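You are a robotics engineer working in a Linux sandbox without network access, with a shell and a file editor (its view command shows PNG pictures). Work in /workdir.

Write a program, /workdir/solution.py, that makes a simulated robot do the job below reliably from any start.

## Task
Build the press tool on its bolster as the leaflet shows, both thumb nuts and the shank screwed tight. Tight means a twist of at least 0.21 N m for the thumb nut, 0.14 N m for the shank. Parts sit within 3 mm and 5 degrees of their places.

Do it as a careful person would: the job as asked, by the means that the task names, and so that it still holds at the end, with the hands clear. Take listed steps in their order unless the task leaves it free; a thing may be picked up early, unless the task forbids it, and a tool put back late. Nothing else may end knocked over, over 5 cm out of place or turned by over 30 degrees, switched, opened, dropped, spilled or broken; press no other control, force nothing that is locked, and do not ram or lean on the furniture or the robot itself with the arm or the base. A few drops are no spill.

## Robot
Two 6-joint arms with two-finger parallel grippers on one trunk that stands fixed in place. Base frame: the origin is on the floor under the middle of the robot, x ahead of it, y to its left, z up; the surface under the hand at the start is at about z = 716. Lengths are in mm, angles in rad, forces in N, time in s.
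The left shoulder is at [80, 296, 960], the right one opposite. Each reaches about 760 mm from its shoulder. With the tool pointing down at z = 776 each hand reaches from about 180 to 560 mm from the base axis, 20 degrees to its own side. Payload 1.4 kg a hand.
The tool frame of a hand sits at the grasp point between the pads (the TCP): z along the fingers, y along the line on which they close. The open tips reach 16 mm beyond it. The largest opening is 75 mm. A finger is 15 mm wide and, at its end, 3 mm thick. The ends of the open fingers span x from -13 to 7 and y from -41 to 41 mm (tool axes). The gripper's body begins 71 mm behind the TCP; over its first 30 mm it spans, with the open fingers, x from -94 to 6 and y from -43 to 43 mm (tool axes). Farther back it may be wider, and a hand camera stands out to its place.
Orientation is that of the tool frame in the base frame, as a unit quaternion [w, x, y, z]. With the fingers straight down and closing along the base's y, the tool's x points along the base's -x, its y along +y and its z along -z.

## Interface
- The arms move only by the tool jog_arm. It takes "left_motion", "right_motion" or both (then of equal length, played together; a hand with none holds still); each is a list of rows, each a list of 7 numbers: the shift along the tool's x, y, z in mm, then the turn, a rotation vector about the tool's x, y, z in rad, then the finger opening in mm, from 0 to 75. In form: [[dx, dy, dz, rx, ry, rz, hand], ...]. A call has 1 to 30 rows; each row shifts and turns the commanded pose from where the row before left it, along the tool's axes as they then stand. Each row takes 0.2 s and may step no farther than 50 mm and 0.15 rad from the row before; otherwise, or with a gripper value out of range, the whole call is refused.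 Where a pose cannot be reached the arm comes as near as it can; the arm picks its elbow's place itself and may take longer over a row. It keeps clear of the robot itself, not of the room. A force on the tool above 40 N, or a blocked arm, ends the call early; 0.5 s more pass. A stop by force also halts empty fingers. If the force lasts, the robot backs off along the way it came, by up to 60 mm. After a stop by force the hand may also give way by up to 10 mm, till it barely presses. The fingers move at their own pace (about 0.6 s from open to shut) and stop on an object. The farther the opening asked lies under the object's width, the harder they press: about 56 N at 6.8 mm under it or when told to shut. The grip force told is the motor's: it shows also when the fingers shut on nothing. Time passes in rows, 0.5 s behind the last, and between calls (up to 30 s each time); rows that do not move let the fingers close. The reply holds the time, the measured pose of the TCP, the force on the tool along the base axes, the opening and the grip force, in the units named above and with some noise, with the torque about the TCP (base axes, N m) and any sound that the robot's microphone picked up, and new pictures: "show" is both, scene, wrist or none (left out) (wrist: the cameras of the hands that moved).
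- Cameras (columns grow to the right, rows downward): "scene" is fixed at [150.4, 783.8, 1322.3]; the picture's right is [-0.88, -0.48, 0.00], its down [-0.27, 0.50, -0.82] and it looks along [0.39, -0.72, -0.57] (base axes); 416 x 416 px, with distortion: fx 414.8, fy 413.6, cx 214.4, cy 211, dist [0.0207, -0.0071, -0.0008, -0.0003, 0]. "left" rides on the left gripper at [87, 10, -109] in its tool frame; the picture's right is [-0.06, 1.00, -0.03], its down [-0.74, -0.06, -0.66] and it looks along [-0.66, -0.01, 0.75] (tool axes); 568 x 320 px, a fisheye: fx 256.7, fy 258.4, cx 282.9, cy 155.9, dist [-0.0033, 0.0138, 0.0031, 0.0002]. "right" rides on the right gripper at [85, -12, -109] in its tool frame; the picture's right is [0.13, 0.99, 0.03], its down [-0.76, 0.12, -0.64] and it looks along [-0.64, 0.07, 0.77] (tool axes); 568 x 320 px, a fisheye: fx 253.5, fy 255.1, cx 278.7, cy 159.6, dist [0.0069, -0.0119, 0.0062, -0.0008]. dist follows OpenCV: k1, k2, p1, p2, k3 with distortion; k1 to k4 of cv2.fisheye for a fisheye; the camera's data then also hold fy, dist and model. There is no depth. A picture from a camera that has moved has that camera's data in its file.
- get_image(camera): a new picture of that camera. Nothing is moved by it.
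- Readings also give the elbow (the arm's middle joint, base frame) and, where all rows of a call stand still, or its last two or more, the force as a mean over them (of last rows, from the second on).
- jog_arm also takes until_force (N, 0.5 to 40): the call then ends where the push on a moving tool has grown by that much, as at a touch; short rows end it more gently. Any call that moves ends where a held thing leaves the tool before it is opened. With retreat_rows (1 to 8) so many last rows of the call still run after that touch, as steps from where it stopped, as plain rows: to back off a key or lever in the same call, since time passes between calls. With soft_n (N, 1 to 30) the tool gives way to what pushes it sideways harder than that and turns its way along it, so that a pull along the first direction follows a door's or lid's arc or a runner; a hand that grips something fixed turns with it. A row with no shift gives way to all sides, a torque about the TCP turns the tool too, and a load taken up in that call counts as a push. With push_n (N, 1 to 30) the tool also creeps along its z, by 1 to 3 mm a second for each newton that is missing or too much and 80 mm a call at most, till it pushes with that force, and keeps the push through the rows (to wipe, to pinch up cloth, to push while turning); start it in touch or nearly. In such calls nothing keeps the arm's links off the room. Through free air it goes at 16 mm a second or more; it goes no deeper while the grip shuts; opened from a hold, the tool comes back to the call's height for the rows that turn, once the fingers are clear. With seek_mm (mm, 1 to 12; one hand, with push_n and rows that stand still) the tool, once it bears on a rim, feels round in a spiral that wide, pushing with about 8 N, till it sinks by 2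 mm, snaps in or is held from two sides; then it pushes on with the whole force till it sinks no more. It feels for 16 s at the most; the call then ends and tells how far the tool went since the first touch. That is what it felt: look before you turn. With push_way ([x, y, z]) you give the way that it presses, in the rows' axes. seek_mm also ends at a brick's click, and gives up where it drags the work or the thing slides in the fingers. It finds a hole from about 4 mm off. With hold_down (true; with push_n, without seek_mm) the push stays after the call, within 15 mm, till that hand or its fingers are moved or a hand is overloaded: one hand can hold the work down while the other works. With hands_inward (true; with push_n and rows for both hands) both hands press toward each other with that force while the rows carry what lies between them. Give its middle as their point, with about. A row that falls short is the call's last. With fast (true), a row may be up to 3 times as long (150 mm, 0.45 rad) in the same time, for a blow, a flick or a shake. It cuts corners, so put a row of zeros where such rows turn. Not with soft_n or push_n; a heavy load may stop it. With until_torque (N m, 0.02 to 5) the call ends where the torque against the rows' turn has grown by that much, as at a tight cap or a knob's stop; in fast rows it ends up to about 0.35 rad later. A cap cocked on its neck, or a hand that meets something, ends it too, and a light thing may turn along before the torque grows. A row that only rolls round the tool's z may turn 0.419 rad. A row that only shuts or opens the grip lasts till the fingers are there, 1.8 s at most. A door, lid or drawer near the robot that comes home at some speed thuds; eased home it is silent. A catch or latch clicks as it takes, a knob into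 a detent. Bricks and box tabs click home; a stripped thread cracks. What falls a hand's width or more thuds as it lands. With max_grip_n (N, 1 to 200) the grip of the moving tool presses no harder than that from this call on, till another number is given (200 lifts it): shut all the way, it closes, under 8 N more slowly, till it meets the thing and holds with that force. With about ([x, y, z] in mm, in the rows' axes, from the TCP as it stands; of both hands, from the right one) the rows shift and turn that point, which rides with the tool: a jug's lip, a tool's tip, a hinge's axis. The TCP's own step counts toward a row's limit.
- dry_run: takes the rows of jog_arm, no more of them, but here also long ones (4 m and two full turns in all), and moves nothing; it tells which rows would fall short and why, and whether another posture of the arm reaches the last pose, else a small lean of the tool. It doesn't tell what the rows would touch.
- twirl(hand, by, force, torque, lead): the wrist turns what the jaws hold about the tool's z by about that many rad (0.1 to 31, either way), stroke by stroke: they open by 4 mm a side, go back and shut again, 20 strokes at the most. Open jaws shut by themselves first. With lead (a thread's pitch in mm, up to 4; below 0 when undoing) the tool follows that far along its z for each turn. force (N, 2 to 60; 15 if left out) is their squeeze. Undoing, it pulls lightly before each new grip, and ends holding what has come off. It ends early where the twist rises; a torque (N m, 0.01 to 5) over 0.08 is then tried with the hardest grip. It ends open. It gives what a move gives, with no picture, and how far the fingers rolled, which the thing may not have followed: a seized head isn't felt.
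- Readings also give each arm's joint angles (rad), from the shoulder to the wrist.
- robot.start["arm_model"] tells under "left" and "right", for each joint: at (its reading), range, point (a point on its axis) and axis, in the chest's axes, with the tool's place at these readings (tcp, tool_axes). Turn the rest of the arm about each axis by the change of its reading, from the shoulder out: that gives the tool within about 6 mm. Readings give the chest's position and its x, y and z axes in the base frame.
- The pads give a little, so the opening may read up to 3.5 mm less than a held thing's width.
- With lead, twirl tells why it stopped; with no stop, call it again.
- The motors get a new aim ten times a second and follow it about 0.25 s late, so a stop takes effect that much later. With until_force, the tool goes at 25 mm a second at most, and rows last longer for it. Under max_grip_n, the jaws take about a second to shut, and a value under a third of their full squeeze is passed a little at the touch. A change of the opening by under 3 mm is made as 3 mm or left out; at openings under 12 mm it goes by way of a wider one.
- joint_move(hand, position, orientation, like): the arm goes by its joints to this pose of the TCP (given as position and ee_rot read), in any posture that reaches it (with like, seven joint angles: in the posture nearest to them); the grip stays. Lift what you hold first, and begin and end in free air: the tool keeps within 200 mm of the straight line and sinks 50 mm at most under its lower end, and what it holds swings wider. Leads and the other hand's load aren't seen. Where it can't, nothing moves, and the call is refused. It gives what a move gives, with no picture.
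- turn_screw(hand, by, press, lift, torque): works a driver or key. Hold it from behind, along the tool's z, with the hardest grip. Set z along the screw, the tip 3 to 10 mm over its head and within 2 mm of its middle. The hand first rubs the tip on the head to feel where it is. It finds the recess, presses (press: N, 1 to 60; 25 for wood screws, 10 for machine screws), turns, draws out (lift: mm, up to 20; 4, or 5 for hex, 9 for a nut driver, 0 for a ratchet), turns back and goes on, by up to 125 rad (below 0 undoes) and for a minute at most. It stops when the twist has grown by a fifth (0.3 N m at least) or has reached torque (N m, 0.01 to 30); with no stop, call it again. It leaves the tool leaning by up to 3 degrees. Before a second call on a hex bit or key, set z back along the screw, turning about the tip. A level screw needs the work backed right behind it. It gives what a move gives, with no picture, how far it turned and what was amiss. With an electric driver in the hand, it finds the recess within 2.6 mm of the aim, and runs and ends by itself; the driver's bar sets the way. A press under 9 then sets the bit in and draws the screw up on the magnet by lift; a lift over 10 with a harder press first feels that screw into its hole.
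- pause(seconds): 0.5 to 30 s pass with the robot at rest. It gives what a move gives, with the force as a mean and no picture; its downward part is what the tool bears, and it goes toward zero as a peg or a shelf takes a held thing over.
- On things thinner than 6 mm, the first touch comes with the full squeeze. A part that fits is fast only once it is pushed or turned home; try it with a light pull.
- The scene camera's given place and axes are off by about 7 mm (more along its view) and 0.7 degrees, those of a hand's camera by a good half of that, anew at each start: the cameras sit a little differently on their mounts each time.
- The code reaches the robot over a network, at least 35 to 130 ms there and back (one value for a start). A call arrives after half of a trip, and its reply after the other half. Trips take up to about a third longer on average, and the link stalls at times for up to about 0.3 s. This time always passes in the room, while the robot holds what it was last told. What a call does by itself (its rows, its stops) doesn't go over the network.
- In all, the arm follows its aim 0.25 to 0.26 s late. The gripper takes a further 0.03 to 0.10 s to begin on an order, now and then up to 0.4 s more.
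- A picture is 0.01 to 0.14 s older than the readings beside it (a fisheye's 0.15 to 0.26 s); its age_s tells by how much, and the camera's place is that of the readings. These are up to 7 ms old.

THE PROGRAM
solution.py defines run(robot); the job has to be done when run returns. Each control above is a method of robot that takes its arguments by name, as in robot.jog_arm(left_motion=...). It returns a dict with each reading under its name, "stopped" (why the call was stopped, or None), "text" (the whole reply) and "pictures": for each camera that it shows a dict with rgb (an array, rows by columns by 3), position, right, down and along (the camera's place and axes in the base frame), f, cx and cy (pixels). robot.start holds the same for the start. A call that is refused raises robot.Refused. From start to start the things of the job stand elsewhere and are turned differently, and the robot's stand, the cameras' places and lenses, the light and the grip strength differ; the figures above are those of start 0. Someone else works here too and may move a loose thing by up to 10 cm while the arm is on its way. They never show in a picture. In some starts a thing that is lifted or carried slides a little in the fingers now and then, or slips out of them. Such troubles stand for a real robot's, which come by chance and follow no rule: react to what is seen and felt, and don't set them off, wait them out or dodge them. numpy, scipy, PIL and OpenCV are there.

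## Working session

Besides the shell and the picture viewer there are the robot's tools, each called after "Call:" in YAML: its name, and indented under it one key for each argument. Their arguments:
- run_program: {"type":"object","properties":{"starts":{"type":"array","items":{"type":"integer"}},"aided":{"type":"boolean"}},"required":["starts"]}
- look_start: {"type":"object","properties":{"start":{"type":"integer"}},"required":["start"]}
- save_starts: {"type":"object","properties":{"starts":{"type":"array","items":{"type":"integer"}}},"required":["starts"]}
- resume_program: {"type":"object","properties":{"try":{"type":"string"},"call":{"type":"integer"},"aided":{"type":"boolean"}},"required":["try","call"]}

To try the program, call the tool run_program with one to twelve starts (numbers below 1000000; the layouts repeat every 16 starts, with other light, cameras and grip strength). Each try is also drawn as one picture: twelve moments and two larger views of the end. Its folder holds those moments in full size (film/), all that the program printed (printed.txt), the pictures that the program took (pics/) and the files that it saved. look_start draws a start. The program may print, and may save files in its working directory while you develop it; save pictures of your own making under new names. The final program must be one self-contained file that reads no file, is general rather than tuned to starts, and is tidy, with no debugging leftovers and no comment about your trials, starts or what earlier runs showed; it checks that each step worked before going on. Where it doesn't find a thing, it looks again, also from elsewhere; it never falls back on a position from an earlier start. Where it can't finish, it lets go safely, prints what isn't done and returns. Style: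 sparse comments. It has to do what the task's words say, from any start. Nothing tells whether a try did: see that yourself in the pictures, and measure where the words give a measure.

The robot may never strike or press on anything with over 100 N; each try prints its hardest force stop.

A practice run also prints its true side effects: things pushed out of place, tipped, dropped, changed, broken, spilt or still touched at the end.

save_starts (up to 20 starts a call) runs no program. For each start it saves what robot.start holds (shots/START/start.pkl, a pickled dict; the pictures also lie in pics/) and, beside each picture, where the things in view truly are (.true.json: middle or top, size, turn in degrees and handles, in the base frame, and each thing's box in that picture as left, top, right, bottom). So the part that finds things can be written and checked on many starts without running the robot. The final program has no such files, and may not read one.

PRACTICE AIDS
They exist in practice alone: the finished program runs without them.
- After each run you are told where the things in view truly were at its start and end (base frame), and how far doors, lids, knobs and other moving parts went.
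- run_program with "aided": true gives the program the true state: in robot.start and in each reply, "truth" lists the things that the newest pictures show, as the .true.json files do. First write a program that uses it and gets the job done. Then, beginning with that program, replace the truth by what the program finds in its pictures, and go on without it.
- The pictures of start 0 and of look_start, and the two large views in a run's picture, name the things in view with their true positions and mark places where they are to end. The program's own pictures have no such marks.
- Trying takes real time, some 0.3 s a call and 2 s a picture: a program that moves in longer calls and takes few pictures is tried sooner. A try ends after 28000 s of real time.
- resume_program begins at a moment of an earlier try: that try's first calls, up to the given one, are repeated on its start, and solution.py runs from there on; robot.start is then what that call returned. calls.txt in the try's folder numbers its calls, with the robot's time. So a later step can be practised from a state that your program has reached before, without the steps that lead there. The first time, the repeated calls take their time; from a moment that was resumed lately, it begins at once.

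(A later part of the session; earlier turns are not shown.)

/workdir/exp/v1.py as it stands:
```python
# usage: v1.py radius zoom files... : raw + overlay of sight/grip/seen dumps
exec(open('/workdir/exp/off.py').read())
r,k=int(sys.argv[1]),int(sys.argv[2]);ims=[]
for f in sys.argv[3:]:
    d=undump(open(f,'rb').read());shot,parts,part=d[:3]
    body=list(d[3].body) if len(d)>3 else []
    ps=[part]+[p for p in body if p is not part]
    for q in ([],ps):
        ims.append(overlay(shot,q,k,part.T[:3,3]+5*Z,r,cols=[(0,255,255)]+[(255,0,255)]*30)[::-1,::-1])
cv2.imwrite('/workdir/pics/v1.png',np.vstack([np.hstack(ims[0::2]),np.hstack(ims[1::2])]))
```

```bash
cd /workdir && export OMP_NUM_THREADS=1; cat > sm <<'EOF'
#!/bin/bash
# summary of a run: sm 011 3 5 ...
r=$1; shift
for s in "$@"; do echo -n "== $s"; ./lg ${r}_start$s/ | grep -E "PECK|SEEN|GRIP|!!|TROUBLE|TIGHT" | sed -e 's/ plate//; s/thin punch/thin/; s/thick punch/thick/; s/thumb nut/nut/; s/^\[\([0-9]*\) [0-9]*\]/\1/' | awk -v from=${FROM:-0} '$1>=from{ if ($2=="GRIP") printf "\n%s %s g%s z%s",$1,$3,$4,$7; else if ($2=="PECK") printf " P%s %s %s",$7,$8,$9; else if ($2=="SEEN") printf " S %s %s m%s/%s e%s",$4,$5,$6,$7,$8; else printf " %s",$0}'; echo; done
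EOF
chmod +x sm; cat > lg <<'EOF'
#!/bin/bash
/workdir/sq < /workdir/runs/$1/log.txt
EOF
./lg 011_start3 | grep -v -E "trim|cand|look|route|way" | sed -n 2,42p | cut -c1-110; python exp/v1.py 55 3 $(ls runs/011_start5/*seen.pkl | sed -n '9p;11p') $(ls runs/011_start3/*_sight.pkl | sed -n '2p') $(ls runs/011_start3/*seen.pkl | sed -n '1p') $(ls runs/011_start7/*sight.pkl | tail -1)
```

```text
[75 94] PLAN dowel -38 [507.8 126.5 31.9]
[79 128] align 2 [-0.1 -0.5 -0.1 1.3 0 -0.5] 0.78
[79 128] confirm [-0.1 -0.2 -1.8] 0.77 0.22
[79 128] reach 0 [2 4.5 -4.8] [0 -0.4 0.4] 2.27
[80 130] reach 1 [0.3 0.3 -4.5] [0 -0.3 -0.2] 0.97
[81 132] reach 0 [-0.2 0.2 -4.9] [0 -0.1 -0.1] 4.86
[82 134] reach 1 [1.1 -1.1 4] [-0.3 -0.7 -0.1] 4.24
[83 136] reach 2 [-0.4 0.5 0.4] [0.3 -0.3 -0.1] 0.75
[84 137] GRIP dowel -1.26 [0.3 0.1 -0.5]
[85 137] align 3 [-0.2 -0.1 0 0.4 -0.1 1.3] 0.78
[85 137] track 0.50 0 [0 0 0 -0.2 0.1 0] 0.56
[89 142] align 5 [-0.1 0 0.1 -0.4 1 0.5] 0.89
[89 142] align 1 [0.1 0.1 0.4 0.2 1 -0.2] 0.87
[89 142] track 0.50 0 [0 0 0 0 0 0] 0.73
[89 142] reach 0 [7 1.7 -6.7] [-0.6 -0.8 0.8] 5.06
[90 144] reach 1 [-2.2 1.5 -1.8] [0.3 -0.2 -0.3] 1.66
[91 146] reach 2 [-1.7 2.4 -8.3] [0.8 0 -0.1] 4.47
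[92 148] reach 3 [0.8 -1.1 3.4] [-0.9 -0.7 0.2] 2.16
[93 150] reach 4 [-2.5 2.5 -6.6] [0.4 0.4 0] 3.77
[94 150] align 5 [-0.1 -0.3 0.1 0.6 1.3 0.4] 0.90
[94 150] align 1 [0.1 0.2 0.4 0.3 0.9 -0.1] 0.94
[94 150] track 0.50 0 [0 0 0 0.2 0 0] 0.60
[94 150] reach 0 [-3.1 0.3 -5.3] [0.2 0.2 -0.1] 6.45
[95 152] reach 1 [-1.8 1.7 4.8] [-0.4 -0.9 -0.1] 5.19
[96 154] reach 2 [-2.3 2.3 -3.5] [0.4 -0.3 -0.1] 6.61
[97 156] reach 3 [-1.1 0.8 -1.7] [0 -0.6 -0.1] 2.80
[98 158] reach 4 [0.2 0.7 1.5] [0.1 -0.9 -1] 2.04
[99 160] PECK dowel 0 [0 0] [-1.8 0.1 -5.4]
[100 162] lower 0.00 [-0.8 1.1 12] [12.3 -10.2 18.4] [4.6 -8.2 8.8]
[101 164] lower 6.00 [0.1 0.4 12.2] [20.5 -23.7 -0.9] [-3.8 2.2 10.8]
[102 167] lower 12.00 [0.4 -0.6 11.9] [19.1 -25 -4.6] [1.9 -3.7 17.2]
[103 169] lower 18.00 [0.4 -1.9 12.6] [10.7 -30.4 -4.1] [-3.8 4.2 20.5]
[104 171] lower 24.00 [-1 -1.3 10.2] [12 -26.8 -7] [-2.1 1 26.3]
[105 174] lower 24.00 [-1.1 -0.8 10] [15.7 -22.9 -6.3] [-1.1 -1.2 27.6]
[106 176] lower 30.00 [-2.4 -0.4 5.3] [22.2 -17.1 -8.5] [-1.6 -2.3 30.7]
[107 178] lower 30.00 [-2.1 -0.1 5.1] [21.6 -17.8 -6.5] [0.5 -4.9 32.8]
[111 183] align 5 [-0.9 1 -2.2 4.9 1.9 1] 0.83
[111 183] SEEN dowel 5.08 5.00 -1.26 -3.28 0.21
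[111 183] PLAN dowel -38 [455.3 -52.4 36.9]
[118 200] align 6 [-0.3 -0.5 0.2 5.3 1.9 -2.8] 0.87
[118 200] confirm [-1.1 0.4 0] 0.66 0.21
```

View /workdir/pics/v1.png

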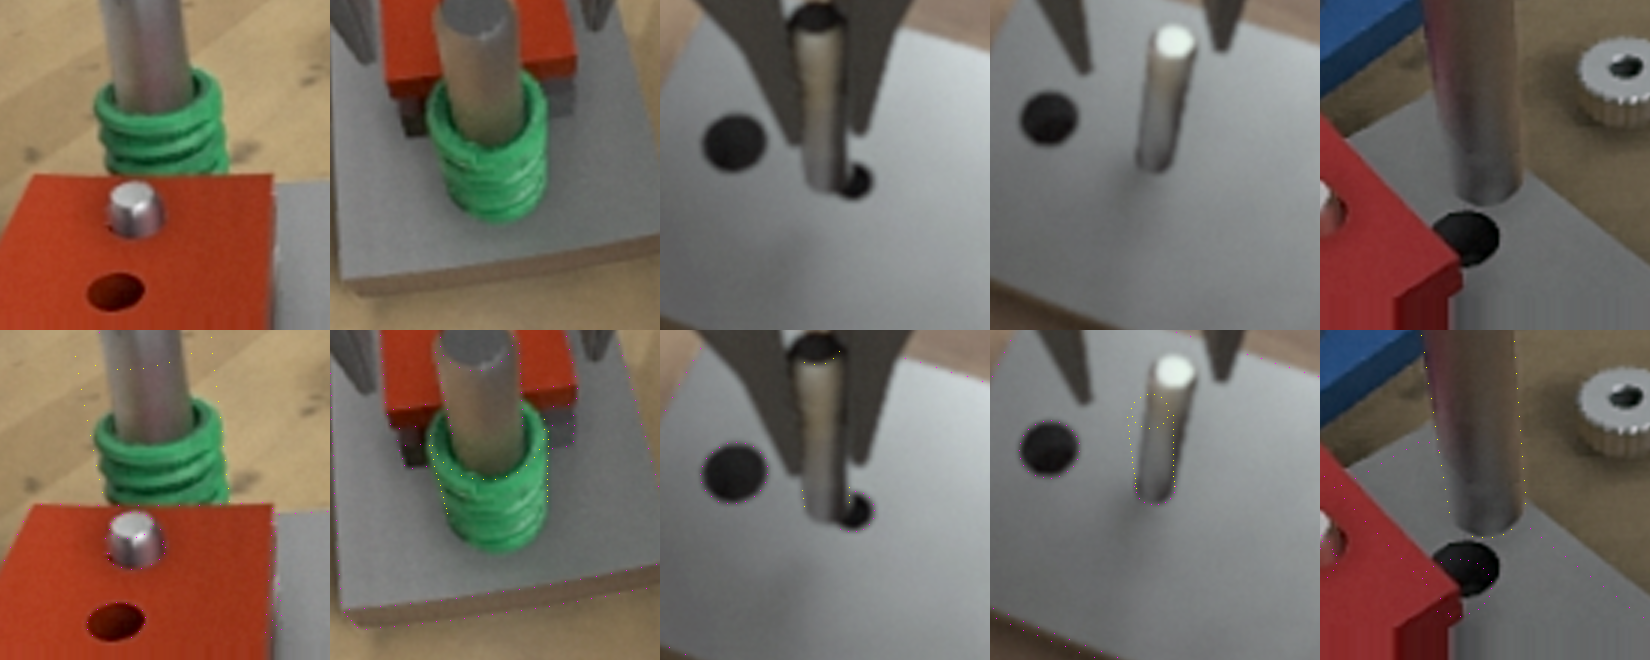

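```bash
cd /workdir && for s in 3 5 7 9 10 11; do echo -n "== $s"; ./lg 011_start$s | awk '/GRIP/{on=($4=="dowel"||$4=="pillar"); if(on) printf "\n%s",$4} on&&/lower/{gsub(/[][]/,""); printf " %d:%s(%d)",$4,$7,$13}'; echo; done; ./lg 011_start7 | grep -B8 -m1 Traceback | cut -c1-120;  ./lg 011_start7 | awk '{gsub(/[][]/,"")} $1>=195&&$1<=212' | grep -v -E "align|look" | cut -c1-100
```

```text
== 3
dowel 0:12(8) 6:12.2(10) 12:11.9(17) 18:12.6(20) 24:10.2(26) 24:10(27) 30:5.3(30) 30:5.1(32)
dowel 0:9.3(8) 6:9.2(11) 12:9.3(18) 18:8.2(24) 24:5.4(27) 24:3.7(29) 24:3.4(28) 30:3.5(33)
dowel
== 5
dowel 0:10.1(5) 0:9.2(8) 6:5.3(9) 6:5.1(10) 12:-0.5(14)
dowel 0:15.4(7) 6:10.7(10) 0:10.6(8) 6:10.4(12) 12:1.2(14) 12:-0.1(16)
pillar 0:1.4(0) 0:-0.9(2)
pillar 0:0.7(2) 0:0.8(2) 6:0.4(9)
== 7
dowel 0:12.2(5) 6:10.7(8) 0:10.8(8) 6:8.5(9) 6:8.2(11) 12:-0.6(12)
dowel 0:14.9(4) 6:10.6(9) 0:10.7(7) 6:10.4(10) 12:0.4(14) 12:-0.9(14)
pillar
== 9
dowel 0:7.1(6) 0:7.2(8) 6:-0.5(8)
dowel 0:3.2(4) 6:2.5(10) 12:0.1(15) 12:0.1(14)
dowel 0:13(4) 6:10(8) 0:10.1(6) 6:8.3(10) 6:6.4(10) 6:4.8(9) 6:4.5(9) 12:-1.4(14)
pillar 0:-0.8(5)
pillar 0:-0.7(4)
== 10
dowel 0:14.5(7) 6:9.6(8) 0:9.1(8) 6:4.9(11) 6:3.5(11) 12:0.7(16) 12:0.8(17)
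dowel 0:14.6(3) 6:10.5(10) 0:10.4(7) 6:10.5(11) 12:0.2(14) 12:0.2(13)
pillar 0:7(1) 0:3.5(1) 6:-0.6(8)
pillar 0:0.5(6) 6:0.8(10)
== 11
dowel 0:12.3(6) 6:10.7(8) 0:10.7(7) 6:10.6(10) 12:-0.4(13)
dowel 0:13.6(6) 6:9.8(8) 0:9.6(7) 6:9(10) 12:-0.4(15)
pillar 0:0.2(2) 6:0.6(9)
pillar 0:-0.9(6)
[334 584] align 5 [0.1 0.1 0.2 2.2 -1.7 -1.3] 0.94
[334 584] track 0.50 7 [0 0.1 0 1 0.1 0] 0.67
[334 584] way 3.69 [(array([510., 229., 4]), np.int64(0), 24, np.float64(0.0)), (array([444., -115., 4]), np.int64(0), 2
[335 586] route 60.00 27.00
[338 591] look 0 [0 0 0 0 0 0]
[338 591] align 6 [-1.2 1.5 2.1 -7.8 -1.2 -4.5] 0.29
[338 591] align 7 [0.3 0.1 0.1 -0.2 0.1 0.1] 0.12
[338 591] track 0.50 0 [0 0.1 0 0.9 -0.2 0] 0.60
[338 591] Traceback (most recent call last):
197 338 track 0.00 0 0 0 0 0 0 0 0.90
197 338 reach 0 1.5 0.2 -10 -0.3 -0.2 0 5.08
198 340 trim -2 0 38 -33 0 0 left -1 -6 42 -18 -2 -1
198 340 reach 1 -1.8 2.2 -8.5 0.1 0.2 -0.2 4.48
199 342 trim 0 0 30 -12 0 0 left 1 1 25 -9 0 0
199 342 reach 2 -1.9 1.9 -7.5 0.1 0.2 -0.2 4.01
200 344 trim 0 0 26 -10 -2 0 left 1 -7 35 -6 0 0
200 344 reach 3 -3.7 3.8 -6.4 0.4 0.3 -0.2 4.18
201 346 trim 0 -23 67 -26 -3 -2 left -1 -8 -13 14 -2 1
201 346 reach 4 -0.7 0.6 7.5 -0.7 -0.5 0 3.89
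202 346 track 0.00 0 0 0 0 0 -0.1 0 0.71
202 346 reach 0 -0.4 0.7 7.6 -0.7 -0.6 0 2.91
203 349 trim 0 -14 0 0 0 18 left 0 -3 47 -13 0 2
203 349 reach 1 -3.4 4.5 -11.6 1.4 0.9 -0.4 11.90
204 351 trim 0 18 0 24 0 0 left 0 -24 46 -21 0 0
204 351 reach 2 -1.2 1.7 -0.3 -0.5 -0.5 -0.5 4.31
205 353 trim 0 0 0 8 0 0 left 0 -20 62 -14 0 -1
205 353 reach 3 -4.4 5.5 -6.2 0.4 0.1 -0.5 14.19
206 355 trim 0 6 0 29 0 0 left 1 -47 80 -42 0 0
206 355 reach 4 -1.7 0.7 2.2 -1.7 -1.4 -0.6 4.43
207 357 PECK spacer 0 0 0 1.9 -2.7 -2.9
208 358 lower 0.00 1.9 -0.4 23.4 10.9 -22.8 14.8 7.1 -12.3 6.6
209 360 lower 6.00 2.2 -1.1 23.1 13.2 -33.2 4.2 -2.2 2.1 9.9
210 362 lower 12.00 1.6 -1.9 22.4 13.1 -29.2 1.8 0.6 -1.3 14.9
210 362 reach 0 -2 2.3 7.6 -1.2 1.2 -0.1 4.45
211 365 trim -10 -19 0 15 -31 -9 left 1 -3 24 -3 1 -4
211 365 reach 1 -2.1 1.7 -1 0.8 -0.3 -0.6 1.79
212 367 trim 4 0 0 12 8 -6 left 1 -1 25 -2 0 0
212 367 reach 2 -3 2.8 -7.8 0.9 0.4 0 4.51
```

```bash
cd /workdir && wc -l src/*.py && cat src/a_geom.py src/b_view.py src/c_model.py src/d_calib.py
```

```text
  121 src/a_geom.py
  176 src/b_view.py
  146 src/c_model.py
  170 src/d_calib.py
  185 src/e_parts.py
  186 src/f_bench.py
  165 src/g_arm.py
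  212 src/h_plan.py
  195 src/i_hand.py
  115 src/k_job.py
   85 src/z_dev.py
 1756 total
"""Builds the press tool on its bolster with two soft arms and their hand cameras.

Lengths are in mm. The world frame is the base frame with the bench top at z = 0.
Knots in the bench top calibrate the arms; parts are found by fitting their outlines.
"""
import copy
import itertools
from collections import namedtuple
from functools import cached_property, partial

import cv2
import numpy as np
from numpy.linalg import inv, solve
from scipy import ndimage, sparse
from scipy.sparse.csgraph import connected_components, dijkstra
from scipy.spatial import ConvexHull, cKDTree

X, Y, Z = np.eye(3)


class Trouble(Exception):
    """A step did not work out."""


# ---------------------------------------------------------------- geometry

def norm(v):
    return np.sqrt((np.asarray(v) ** 2).sum(-1))


def unit(v):
    return v / (norm(v)[..., None] + 1e-12)


def cross(a, b):
    return a[..., [1, 2, 0]] * b[..., [2, 0, 1]] - a[..., [2, 0, 1]] * b[..., [1, 2, 0]]


def wrap(angle, period=2 * np.pi):
    return (angle + period / 2) % period - period / 2


def rot(v):
    return cv2.Rodrigues(np.array(v, float))[0]


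def rotvec(R):
    return cv2.Rodrigues(np.array(R[:3, :3], float))[0].ravel()


def quat_matrix(q):
    v = np.array(q[1:], float)
    return rot(unit(v) * 2 * np.arctan2(norm(v), q[0]))


def frame(p=(0, 0, 0), R=np.eye(3)):
    T = np.eye(4)
    T[:3, :3], T[:3, 3] = R, p
    return T


def carry(T, points):
    return np.asarray(points, float) @ T[:3, :3].T + T[:3, 3]


def nudged(T, shift=(0, 0, 0), turn=(0, 0, 0), about=None):
    """T turned about a point (its origin by default) and shifted, in world axes."""
    R = rot(turn)
    about = T[:3, 3] if about is None else about
    return frame(about + R @ (T[:3, 3] - about) + shift, R @ T[:3, :3])


def offset(A, B):
    """The shift and turn that nudge A onto B."""
    return np.concatenate([B[:3, 3] - A[:3, 3], rotvec(B[:3, :3] @ A[:3, :3].T)])


def heading(v):
    return np.arctan2(v[1], v[0])


def spokes(count, start=0.0):
    a = start + np.arange(count) * 2 * np.pi / count
    return np.stack([np.cos(a), np.sin(a), 0 * a], 1)


def segment(a, b, step):
    """Points along a line, and its direction at each."""
    a, b = np.array(a, float), np.array(b, float)
    n = max(1, int(round(norm(b - a) / step)))
    return a + np.outer((np.arange(n) + 0.5) / n, b - a), np.tile(unit(b - a), (n, 1))


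def corners(xs, ys, zs):
    return np.array(list(itertools.product(xs, ys, zs)), float)


class Solid:
    """A convex body."""

    def __init__(self, points, planes=None):
        self.points = np.asarray(points, float)
        self.planes = np.unique(ConvexHull(self.points).equations.round(6), axis=0) if planes is None else planes
        self.centre = (self.points.max(0) + self.points.min(0)) / 2
        self.radius = norm(self.points - self.centre).max()

    def at(self, T):
        normals = self.planes[:, :3] @ T[:3, :3].T
        return Solid(carry(T, self.points), np.column_stack([normals, self.planes[:, 3] - normals @ T[:3, 3]]))

    def distance(self, points):
        return (points @ self.planes[:, :3].T + self.planes[:, 3]).max(-1)

    def hides(self, eye, points, grow=0.0):
        """Which of the points lie behind or in the body as seen from eye."""
        room = grow - self.planes[:, :3] @ eye - self.planes[:, 3]
        rate = (points - eye) @ self.planes[:, :3].T + 1e-9
        t = room / rate
        return np.where(rate < 0, t, 0).max(-1) < np.where(rate > 0, t, 1).min(-1).clip(None, 1)


# ---------------------------------------------------------------- pictures

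def blur(image, sigma):
    return cv2.GaussianBlur(image, (0, 0), sigma)


class View:
    """A fisheye picture with the camera's pose T and the solids that block its sight."""

    def __init__(self, picture, T, blockers=(), white=1.0):
        self.rgb = (np.asarray(picture["rgb"]) / white).astype(np.float32)
        self.focal = np.array([picture["f"], picture["fy"]])
        self.middle = np.array([picture["cx"], picture["cy"]])
        self.lens = np.array(picture["dist"])[3::-1]
        self.T = T
        self.blockers = list(blockers)

    @property
    def eye(self):
        return self.T[:3, 3]

    def stretch(self, angle):
        return 1 + angle ** 2 * np.polyval(self.lens, angle ** 2)

    def pixels(self, points):
        p = (points - self.eye) @ self.T[:3, :3]
        r = norm(p[..., :2]) + 1e-9
        angle = np.arctan2(r, p[..., 2]).clip(0, 1.4)
        return p[..., :2] * (angle * self.stretch(angle) / r)[..., None] * self.focal + self.middle

    def on_level(self, pixels, z=0.0):
        p = (pixels - self.middle) / self.focal
        angle = norm(p)
        for _ in range(8):
            angle = norm(p) / self.stretch(angle)
        rays = np.concatenate([unit(p) * np.sin(angle)[..., None], np.cos(angle)[..., None]], -1) @ self.T[:3, :3].T
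        return self.eye + rays * ((z - self.eye[2]) / rays[..., 2])[..., None]

    def inside(self, pixels, margin=3):
        size = np.array(self.rgb.shape[1::-1])
        framed = ((pixels > margin) & (pixels < size - 1 - margin)).all(-1)
        return framed & (norm(pixels - self.middle) < size[0] / 2 - 10 - margin)

    def sees(self, points, others=()):
        seen = self.inside(self.pixels(points))
        rays = unit(points - self.eye)
        for solids, grow in ((self.blockers, 0.9), (others, 0.0)):
            if solids and seen.any():
                ways, radii = np.array([s.centre for s in solids]) - self.eye, np.array([s.radius for s in solids])
                near = (ways ** 2).sum(1) - (rays @ ways.T) ** 2 < (radii + 2) ** 2
                for k in np.flatnonzero(near[seen].any(0)):
                    seen &= ~solids[k].hides(self.eye, points, grow)
        return seen

    def sample(self, pixels, image=None):
        pixels = np.asarray(pixels, np.float32)
        return cv2.remap(self.rgb if image is None else image, pixels[..., 0], pixels[..., 1],
                         cv2.INTER_CUBIC, borderMode=cv2.BORDER_REPLICATE)

    @cached_property
    def open_pixels(self):
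        """1 where the picture shows the room rather than the hand or the lens's rim."""
        rows, cols = np.indices(self.rgb.shape[:2])
        mask = self.inside(np.dstack([cols, rows]), 1).astype(np.uint8)
        steps = np.linspace(0, 1, 5)[:, None, None, None]
        for solid in self.blockers:
            points = (solid.points[:, None] * steps + solid.points * (1 - steps)).reshape(-1, 3)
            cv2.fillConvexPoly(mask, cv2.convexHull(self.pixels(points).round().astype(np.int32)), 0)
        return cv2.erode(mask, np.ones((7, 7))).astype(np.float32)

    @cached_property
    def colours(self):
        hue, purity, light = cv2.split(cv2.cvtColor(blur(self.rgb, 0.8) + 3, cv2.COLOR_RGB2HSV))
        wood = (hue > 12) & (hue < 65) & (purity > 0.16) & (light > 30)
        light = light / np.median(np.append(light[wood], 120))
        usual = cv2.blur(purity * wood, (61, 61)) / (cv2.blur(wood.astype(np.float32), (61, 61)) + 1e-3)
        return {"wood": wood,
                "gold": wood & (purity > usual + 0.1),
                "grey": (purity < 0.15) & (light > 0.45),
                "black": (purity < 0.25) & (light < 0.55),
                "red": ((hue < 18) | (hue > 345)) & (purity > 0.6),
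                "blue": (abs(hue - 220) < 25) & (purity > 0.45),
                "green": (abs(hue - 135) < 40) & (purity > 0.28)}

    @cached_property
    def grain(self):
        """Edge strength from 0 to 1, as a vector at twice the angle of the edge's normal."""
        smooth, light = blur(self.rgb, 0.7), 8 * (norm(blur(self.rgb, 2)) + 30)[..., None]
        across, down = cv2.Sobel(smooth, -1, 1, 0) / light, cv2.Sobel(smooth, -1, 0, 1) / light
        doubled = np.dstack([(across ** 2 - down ** 2).sum(-1), 2 * (across * down).sum(-1)])
        return blur(doubled / (norm(doubled) + 0.04 ** 2)[..., None], 0.8)

    def without_edges(self, outlines):
        """A copy of the view that is blind to the edges along known outlines."""
        view = copy.copy(self)
        view.grain = self.grain.copy()
        for points, tangents in outlines:
            ends = np.stack([self.pixels(points + reach * tangents) for reach in (-1.5, 1.5)], 1)
            cv2.polylines(view.grain, list((16 * ends).round().astype(np.int32)), False, 0, 2, cv2.LINE_8, 4)
        return view

    def shows(self, colour, pixels):
        return self.sample(pixels, self.colours[colour].astype(np.float32))

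    def agreement(self, points, tangents, shifts):
        """How well an outline follows the picture's edges, summed over its points, for each shift."""
        if not len(points):
            return np.zeros(len(shifts))
        across, down = self.normals(points, tangents)[1].T
        doubled = np.column_stack([across ** 2 - down ** 2, 2 * across * down])
        return (self.sample(self.pixels(points + shifts[:, None]), self.grain) * doubled).sum((1, 2))

    def plan(self, corner, shape, z=0.0, step=1.0):
        """The picture laid onto a level grid (rows along x), and where that is valid."""
        coarse = np.indices((shape[0] // 4, shape[1] // 4)) * 4 + 1.5
        points = np.dstack([corner[0] + coarse[0] * step, corner[1] + coarse[1] * step, 0 * coarse[0] + z])
        pixels = cv2.resize(self.pixels(points).astype(np.float32), shape[::-1], interpolation=cv2.INTER_LINEAR)
        laid = self.sample(pixels, np.dstack([self.rgb, self.open_pixels]))
        return laid[..., :3].clip(0, 255), laid[..., 3] > 0.9

    def normals(self, points, tangents):
        pixels = self.pixels(points)
        along = unit(self.pixels(points + 0.1 * tangents) - pixels)
        return pixels, along[..., ::-1] * [1, -1]

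    def edges(self, pixels, normals, reach):
        """How far along each normal the likeliest edge lies, and how far to trust it."""
        steps = np.arange(-int(2 * reach) - 3, int(2 * reach) + 4) / 2
        line = pixels[:, None] + steps[:, None] * normals[:, None]
        aside = 0.6 * normals[:, None, ::-1] * [1, -1]
        colour = (self.sample(line + aside) + self.sample(line - aside)) / 2
        change = norm(colour[:, 4:] + colour[:, 3:-1] - colour[:, 1:-3] - colour[:, :-4]) / 1.5
        change /= norm(colour).mean(1, keepdims=True) + 30
        before, here, after = change[:, :-2], change[:, 1:-1], change[:, 2:]
        merit = np.sqrt(here) * ((here >= before) & (here > after)) * np.exp(-0.7 * (steps[3:-3] / reach) ** 2)
        best = np.arange(len(pixels)), merit.argmax(1)
        bend = np.maximum(2 * here[best] - before[best] - after[best], 1e-6)
        where = steps[3:-3][best[1]] + (0.25 * (after[best] - before[best]) / bend).clip(-0.5, 0.5)
        ahead, behind = norm(colour[:, 6:])[best], norm(colour[:, :-6])[best]
        glare = 0.33 * (ahead - behind) / (ahead + behind + 1)  # the bright side spills over the dark one
        return where + glare, ((here[best] - 0.04) / 0.16).clip(0, 1) * (merit[best] > 0)


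def fit_outlines(outlines, spread, reaches=(4, 3, 2, 1.5, 1.5)):
    """Fits parameters of zero mean and the given spread to the edges in pictures.

    outlines(x) lists (view, points, tangents, points as a function of x) for what is in sight at x.
    Returns x, its covariance and the share of the outline that lies on edges.
    """
    spread = np.array(spread, float)
    x = np.zeros(len(spread))
    prior = np.diag(spread ** -2)
    information, share = prior, 0.0
    for reach in reaches:
        slopes, misses, trusts = [], [], []
        for view, points, tangents, model in outlines(x):
            if len(points):
                pixels, normals = view.normals(points, tangents)
< truncated lines 314-365 >
... angles."""

    def __init__(self, side, start):
        given = start["arm_model"][side]
        chest = np.array(start["chest position"]) - BENCH_HEIGHT * Z
        self.side = side
        self.zero = np.array(given["at"])[JOINTS]
        self.limits = np.array(given["range"])[JOINTS].T
        self.pivots = np.array(given["point"])[JOINTS] + chest
        self.axes = unit(np.array(given["axis"])[JOINTS])
        self.home = frame(given["tcp"] + chest, rot(rotvec(np.array(given["tool_axes"]).T)))
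        self.mount = inv(self.home) @ frame(-BENCH_HEIGHT * Z) @ camera_pose(start["pictures"][side])
        self.base = self.pivots[0] * [1, 1, 0]
        self.error = ERROR_MEAN.copy()
        self.error_cov = np.diag(ERROR_SPREAD.ravel() ** 2)
        self.bias = np.zeros(6)
        self.white = np.ones(3)
        eye = self.mount[:3, 3]
        self.housing = [Solid(corners((-94, 10), (-43, 43), (-66, -101))),
                        Solid(corners((-90, -10), (-34, 34), (-101, -200)))]
        self.camera = [Solid(corners((-14, 14), (-14, 14), (-28, 0))).at(self.mount),
                       Solid(corners((-12, eye[0] + 8), (eye[1] - 8, eye[1] + 8), (eye[2] - 22, eye[2] - 3)))]

    def chain(self, q):
        """The tool's pose as read, its Jacobian and the joints' places."""
        R, t = np.eye(3), np.zeros(3)
        axes, pivots = np.empty((2, 6, 3))
        for i, (axis, pivot, angle) in enumerate(zip(self.axes, self.pivots, q - self.zero)):
            axes[i], pivots[i] = R @ axis, R @ pivot + t
            R = R @ rot(axis * angle)
            t = pivots[i] - R @ pivot
        T = frame(t, R) @ self.home
        return T, np.vstack([cross(axes, T[:3, 3] - pivots).T, axes.T]), pivots

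    def weight(self, q):
        """The torque that the arm's own weight puts on each joint, in N m."""
        T, J, pivots = self.chain(q)
        centres = np.vstack([(pivots[1:4] + pivots[2:5]) / 2, pivots[5] + 30 * T[:3, 2]])
        borne = np.array([1.5, 1.0, 0.5, 1.1]) * (np.array([1, 2, 3, 5]) >= np.arange(6)[:, None])
        levers = borne @ centres - borne.sum(1)[:, None] * pivots
        return 9.81e-3 * (cross(levers, -Z) * J[3:].T).sum(1)

    def error_terms(self, q, lead):
        weight = self.weight(q)
        slack = np.tanh((weight - 1e-3 * STIFFNESS * lead) / 0.12)
        return np.array([np.ones(6), weight, lead / FRICTION, q - MIDWAY, slack])

    def true_pose(self, q, lead=0.0, slopes=False):
        """The tool's true pose; lead is how far the joints' commands are ahead of them."""
        terms = self.error_terms(q, lead)
        T, J, pivots = self.chain(q + (self.error[:5] * terms).sum(0))
        base, flange, stretch = self.error[5:]
        by_stretch = np.kron(np.eye(6, 3), (T[:3, 3] - self.base - 300 * X)[:2])
        T = nudged(T, base[:3] + by_stretch[:3] @ stretch, base[3:], pivots[0]) @ frame(flange[:3], rot(flange[3:]))
        if not slopes:
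            return nudged(T, self.bias[:3], self.bias[3:])
        by_base = np.eye(6)
        by_base[:3, 3:] = cross(np.eye(3), T[:3, 3] - pivots[0]).T
        return T, np.hstack([*(J * term for term in terms), by_base, np.kron(np.eye(2), T[:3, :3]), by_stretch])

    def postures(self, T):
        """Rough joint angles for any number of tool poses, in closed form."""
        T = nudged(np.eye(4), -self.error[5, :3], -self.error[5, 3:], self.pivots[0]) @ T
        wrist = T[..., :3, :3] @ (WRIST - self.error[6, :3]) + T[..., :3, 3] - self.base
        out, way = unit(wrist * [1, 1, 0]), self.axes[0, 2]
        across = np.einsum("...i,...ij->j...", cross(Z, out), T[..., :3, :3])
        pitch = np.arctan2((out * T[..., :3, 2]).sum(-1), T[..., 2, 2]) % (2 * np.pi)
        span = (wrist[..., 2] - self.pivots[1, 2] + 1j * (norm(wrist[..., :2]) - SHOULDER_OFFSET)
                - WRIST_LINK * np.exp(1j * pitch))
        bend = np.arccos(((abs(span) ** 2 - UPPER_ARM ** 2 - FOREARM ** 2) / (2 * UPPER_ARM * FOREARM)).clip(-1, 1))
        shoulder, elbow = np.angle(span / (UPPER_ARM + FOREARM * np.exp(1j * bend))), bend + STRAIGHT_ELBOW
        return np.stack([way * np.arctan2(out[..., 1], out[..., 0]), shoulder, elbow, pitch - shoulder - elbow,
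                         np.arccos(way * across[2].clip(-1, 1)), way * np.arctan2(*across[:2])], -1) - self.error[0]

    def solve(self, T, lead=0.0):
        """Motor angles that truly put the tool at T."""
        q, scale = self.postures(T), np.array([1, 1, 1, 250, 250, 250])
        for _ in range(15):
            q[2] = max(q[2], STRAIGHT_ELBOW + 0.1)
            miss, J = offset(self.true_pose(q, lead), T) * scale, self.chain(q)[1] * scale[:, None]
            if norm(miss) < 0.05:
                return q
            q += solve(J.T @ J + 4 * np.eye(6), J.T @ miss).clip(-0.3, 0.3)
        raise Trouble(f"the {self.side} arm cannot reach that far")

    def leeway(self, q):
        """How far the nearest joint is from its limit, or the elbow from nearly straight."""
        return np.minimum(np.minimum(q - self.limits[0], self.limits[1] - q).min(-1), q[..., 2] - STRAIGHT_ELBOW - 0.22)

    def hand(self, gap):
        return [solid.at(frame(side * gap / 2 * Y)) for side in (1, -1) for solid in FINGERS[side]] + self.housing

    def fit_mount(self, pictures):
        """Corrects the camera's place and colour cast by the fingers in (picture, opening) pairs."""
        def outline(gap, x):
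            ends = [(FINGER_OUTLINE + (gap + 0.6 + x[6]) / 2 * Y) * [1, side, 1] for side in (1, -1)]
            lines = [segment(a, b, 2.2) for e in ends for a, b in list(zip(e, e[1:]))[0 if gap > 30 else 2:]]
            points, tangents = (np.vstack(column) for column in zip(*lines))
            return carry(nudged(np.eye(4), x[:3], x[3:6], self.mount[:3, 3]), points), tangents

        views = [(View(picture, self.mount), gap) for picture, gap in pictures]
        x, _, share = fit_outlines(
            lambda x: [(view, *outline(gap, x), lambda y, gap=gap: outline(gap, y)[0]) for view, gap in views],
            [4, 3, 4, 0.005, 0.005, 0.005, 0.3], (14, 10, 7, 5, 3, 2, 2, 1.5))
        if share > 0.55:
            self.mount = inv(nudged(np.eye(4), x[:3], x[3:6], self.mount[:3, 3])) @ self.mount
        face = corners([7], (-12, -9, 9, 12), (-40, -45, -50))
        grey = np.median([view.sample(view.pixels(face + np.sign(face) * gap / 2 * Y)[None])
                          for view, gap in ((View(p, self.mount), gap) for p, gap in pictures)], (1, 2)).sum(0)
        self.white = grey / grey.mean()
        return share > 0.55


# ---------------------------------------------------------------- calibration on the bench's knots

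PLAN_CORNER, PLAN_SHAPE = np.array([60, -700]), (840, 1440)
WOBBLE = np.array([0.6, 0.6, 0.5, 0.002, 0.002, 0.002])  # what the arm's model leaves unexplained


def find_knots(view):
    """Pixels of small dark spots with plain wood all round."""
    rgb, valid = view.plan(PLAN_CORNER, PLAN_SHAPE)
    log = np.log(rgb + 6)
    light = log[..., :2].mean(-1)
    smooth, warmth = blur(light, 1.8), blur(log[..., 0] - log[..., 2], 2)
    spot = blur(light, 4.5) - smooth
    valid = cv2.erode(valid.astype(np.uint8), np.ones((23, 23)), borderValue=0) > 0
    rows, cols = np.nonzero((spot == cv2.dilate(spot, np.ones((9, 9)))) & (spot > 0.014) & (spot < 0.25) & valid)
    ring = (9 * spokes(24)).round().astype(int)
    found = []
    for i, j in zip(rows, cols):
        around = i + ring[:, 0], j + ring[:, 1]
        ray = np.array([*(PLAN_CORNER + [i, j]), 0]) - view.eye
        if (np.ptp(smooth[around]) > min(0.3, 7 * spot[i, j]) or smooth[around].min() < smooth[i, j] + 0.015
                or warmth[around].min() < 0.12 or np.ptp(warmth[around]) > 0.2
                or norm(ray) > 560 or -ray[2] < 0.4 * norm(ray)):
            continue
        s = spot[i - 1:i + 2, j - 1:j + 2]
        twist = (s[0, 2] + s[2, 0] - s[0, 0] - s[2, 2]) / 4
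        bend = np.array([[2 * s[1, 1] - s[0, 1] - s[2, 1], twist], [twist, 2 * s[1, 1] - s[1, 0] - s[1, 2]]])
        weak, strong = np.linalg.eigvalsh(bend)
        if weak > strong / 4.5:
            shift = solve(bend, [s[2, 1] - s[0, 1], s[1, 2] - s[1, 0]]) / 2
            found.append([*(PLAN_CORNER + [i, j] + shift), 0])
    return view.pixels(np.array(found).reshape(-1, 3))


def match_spots(a, b):
    """Index pairs of the spots that two roughly aligned plans have in common."""
    i, j = np.nonzero(norm(a[:, None] - b) < 55)
    if len(i) < 8:
        return []
    best = []
    for angle, scale in itertools.product(np.linspace(-0.13, 0.13, 11), np.linspace(0.91, 1.09, 7)):
        shifts = b[j] - scale * (a[i] - a[i].mean(0)) @ rot(angle * Z)[:2, :2]
        agree = max(cKDTree(shifts).query_ball_point(shifts, 3.5), key=len)
        best = max(best, agree, key=len)
    i, j = i[best], j[best]
    for tolerance in (4, 3, 2, 1.5):
        H = cv2.findHomography(a[i], b[j], cv2.RANSAC, tolerance)[0] if len(i) >= 7 else None
        if H is None:
            return []
        miss, nearest = cKDTree(b).query(cv2.perspectiveTransform(a[None], H)[0])
        i = np.flatnonzero(miss < tolerance)
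        j = nearest[i]
    return list(zip(i, j)) if len(i) >= 10 else []


class Shot(View):
    """A hand camera's picture with the arm's state when it was taken."""

    def __init__(self, picture, arm, q, lead, gap):
        super().__init__(picture, None, white=arm.white)
        self.arm, self.q, self.lead, self.gap = arm, q, lead, gap
        self.wobble = arm.bias.copy()
        self.settle()

    @cached_property
    def knots(self):
        return find_knots(self)

    def settle(self):
        T, self.slopes = self.arm.true_pose(self.q, self.lead, slopes=True)
        self.tool = nudged(T, self.wobble[:3], self.wobble[3:])
        self.T = self.tool @ self.arm.mount
        self.blockers = [solid.at(self.tool) for solid in self.arm.hand(self.gap)]

    def move(self, motion):
        self.wobble = offset(self.arm.true_pose(self.q, self.lead, slopes=True)[0], motion @ self.tool)
        self.arm.bias = self.wobble.copy()
        self.settle()

    def sightings(self, which, marks, width):
        """Weighted pixel misses of knots, and their slopes by the tool's pose and by the marks."""
        marks = np.column_stack([marks, np.zeros(len(marks))])
        pixels = self.pixels(marks)
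        miss = self.knots[which] - pixels
        weight = (3 / (1 + (norm(miss) / width) ** 2))[:, None]
        by_mark = np.stack([(self.pixels(marks + 0.01 * e) - pixels) * 100 * weight for e in np.eye(3)], -1)
        by_pose = np.concatenate([-by_mark, cross(by_mark, (marks - self.tool[:3, 3])[:, None])], -1)
        return (miss * weight).ravel(), by_pose.reshape(-1, 6), by_mark[..., :2]


def adjust(shots, links, rounds, width):
    """Bundle adjustment of the arms' errors and the linked knots; returns the knots' places."""
    arms = list(dict.fromkeys(shot.arm for shot in shots))
    places = np.vstack([shot.on_level(shot.knots)[:, :2] for shot in shots])
    graph = sparse.coo_matrix((np.ones(len(links)), np.array(links).T), (len(places),) * 2)
    label = connected_components(graph, directed=False)[1]
    kept = np.flatnonzero(np.bincount(label) >= 2)
    marks = np.array([np.median(places[label == k], 0) for k in kept])
    labels = np.split(label, np.cumsum([len(shot.knots) for shot in shots])[:-1])
    n = ERROR_MEAN.size
    spread = np.concatenate([ERROR_SPREAD.ravel()] * len(arms) + [WOBBLE] * len(shots) + [np.full(marks.size, 50)])
    first_shot, first_mark = n * len(arms), len(spread) - marks.size
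    for narrow in np.geomspace(width, 0.6, rounds):
        state = np.concatenate([(arm.error - ERROR_MEAN).ravel() for arm in arms]
                               + [shot.wobble for shot in shots] + [np.zeros(marks.size)])
        H, g = np.diag(spread ** -2), -state / spread ** 2
        for k, (shot, seen) in enumerate(zip(shots, labels)):
            which = np.flatnonzero(np.isin(seen, kept))
            index = np.searchsorted(kept, seen[which])
            miss, by_pose, by_mark = shot.sightings(which, marks[index], narrow)
            J = np.zeros((len(miss), len(spread)))
            J[:, n * arms.index(shot.arm):][:, :n] = by_pose @ shot.slopes
            J[:, first_shot + 6 * k:][:, :6] = by_pose
            for row, m in enumerate(index):
                J[2 * row:2 * row + 2, first_mark + 2 * m:][:, :2] = by_mark[row]
            H, g = H + J.T @ J, g + J.T @ miss
        step = solve(H, g)
        marks += step[first_mark:].reshape(-1, 2)
        for k, arm in enumerate(arms):
            arm.error += step[n * k:][:n].reshape(-1, 6)
        for k, shot in enumerate(shots):
            shot.wobble += step[first_shot + 6 * k:][:6]
            shot.settle()
    covariance = inv(H[:first_mark, :first_mark])
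    for k, arm in enumerate(arms):
        arm.error_cov = covariance[n * k:, n * k:][:n, :n]
    return marks


def calibrate(shots):
    """Calibrates the arms on their pictures; returns the map of knots."""
    first = np.cumsum([0] + [len(shot.knots) for shot in shots])
    places = [shot.on_level(shot.knots)[:, :2].copy() for shot in shots]
    links = [(first[a] + i, first[b] + j) for a in range(len(shots)) for b in range(a)
             for i, j in match_spots(places[a], places[b])]
    if len(links) < 30:
        raise Trouble("the bench shows too few marks to calibrate on")
    adjust(shots, links, 12, 25)
    places = [shot.on_level(shot.knots)[:, :2].copy() for shot in shots]
    links += [(first[a] + i, first[b] + j) for a in range(len(shots)) for b in range(a)
              if shots[a].arm is not shots[b].arm for i, j in match_spots(places[a], places[b])]
    marks = adjust(shots, links, 8, 25)
    for radius in (3, 2, 1.5):
        tree = cKDTree(np.vstack([shot.on_level(shot.knots) for shot in shots]))
        marks = adjust(shots, sorted(tree.query_pairs(radius)), 4, radius)
    return marks


def locate(shot, marks, slack=1.0):
    """Refines a shot's pose on the map of knots; unless slack is raised, its arm's model learns from it."""
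    arm = shot.arm
    own = np.diag((WOBBLE * slack) ** 2)
    prior = inv(shot.slopes @ arm.error_cov @ shot.slopes.T + own)
    tree, which = cKDTree(marks), []
    for radius in (7, 5, 3, 2, 1.5, 1.5):
        gap, nearest = tree.query(shot.on_level(shot.knots)[:, :2])
        which = np.flatnonzero(gap < radius)
        miss, J, _ = shot.sightings(which, marks[nearest[which]], 0.4 * radius)
        shot.wobble += solve(J.T @ J + prior, J.T @ miss - prior @ shot.wobble)
        shot.settle()
    if slack == 1 and len(which) >= 6:
        gain = arm.error_cov @ shot.slopes.T @ prior
        learnt = gain @ shot.wobble
        arm.error += learnt.reshape(-1, 6)
        arm.error_cov = arm.error_cov - gain @ (inv(prior) - inv(J.T @ J + prior)) @ gain.T
        shot.wobble -= shot.slopes @ learnt
    arm.bias = shot.wobble.copy()
    return len(which)
```

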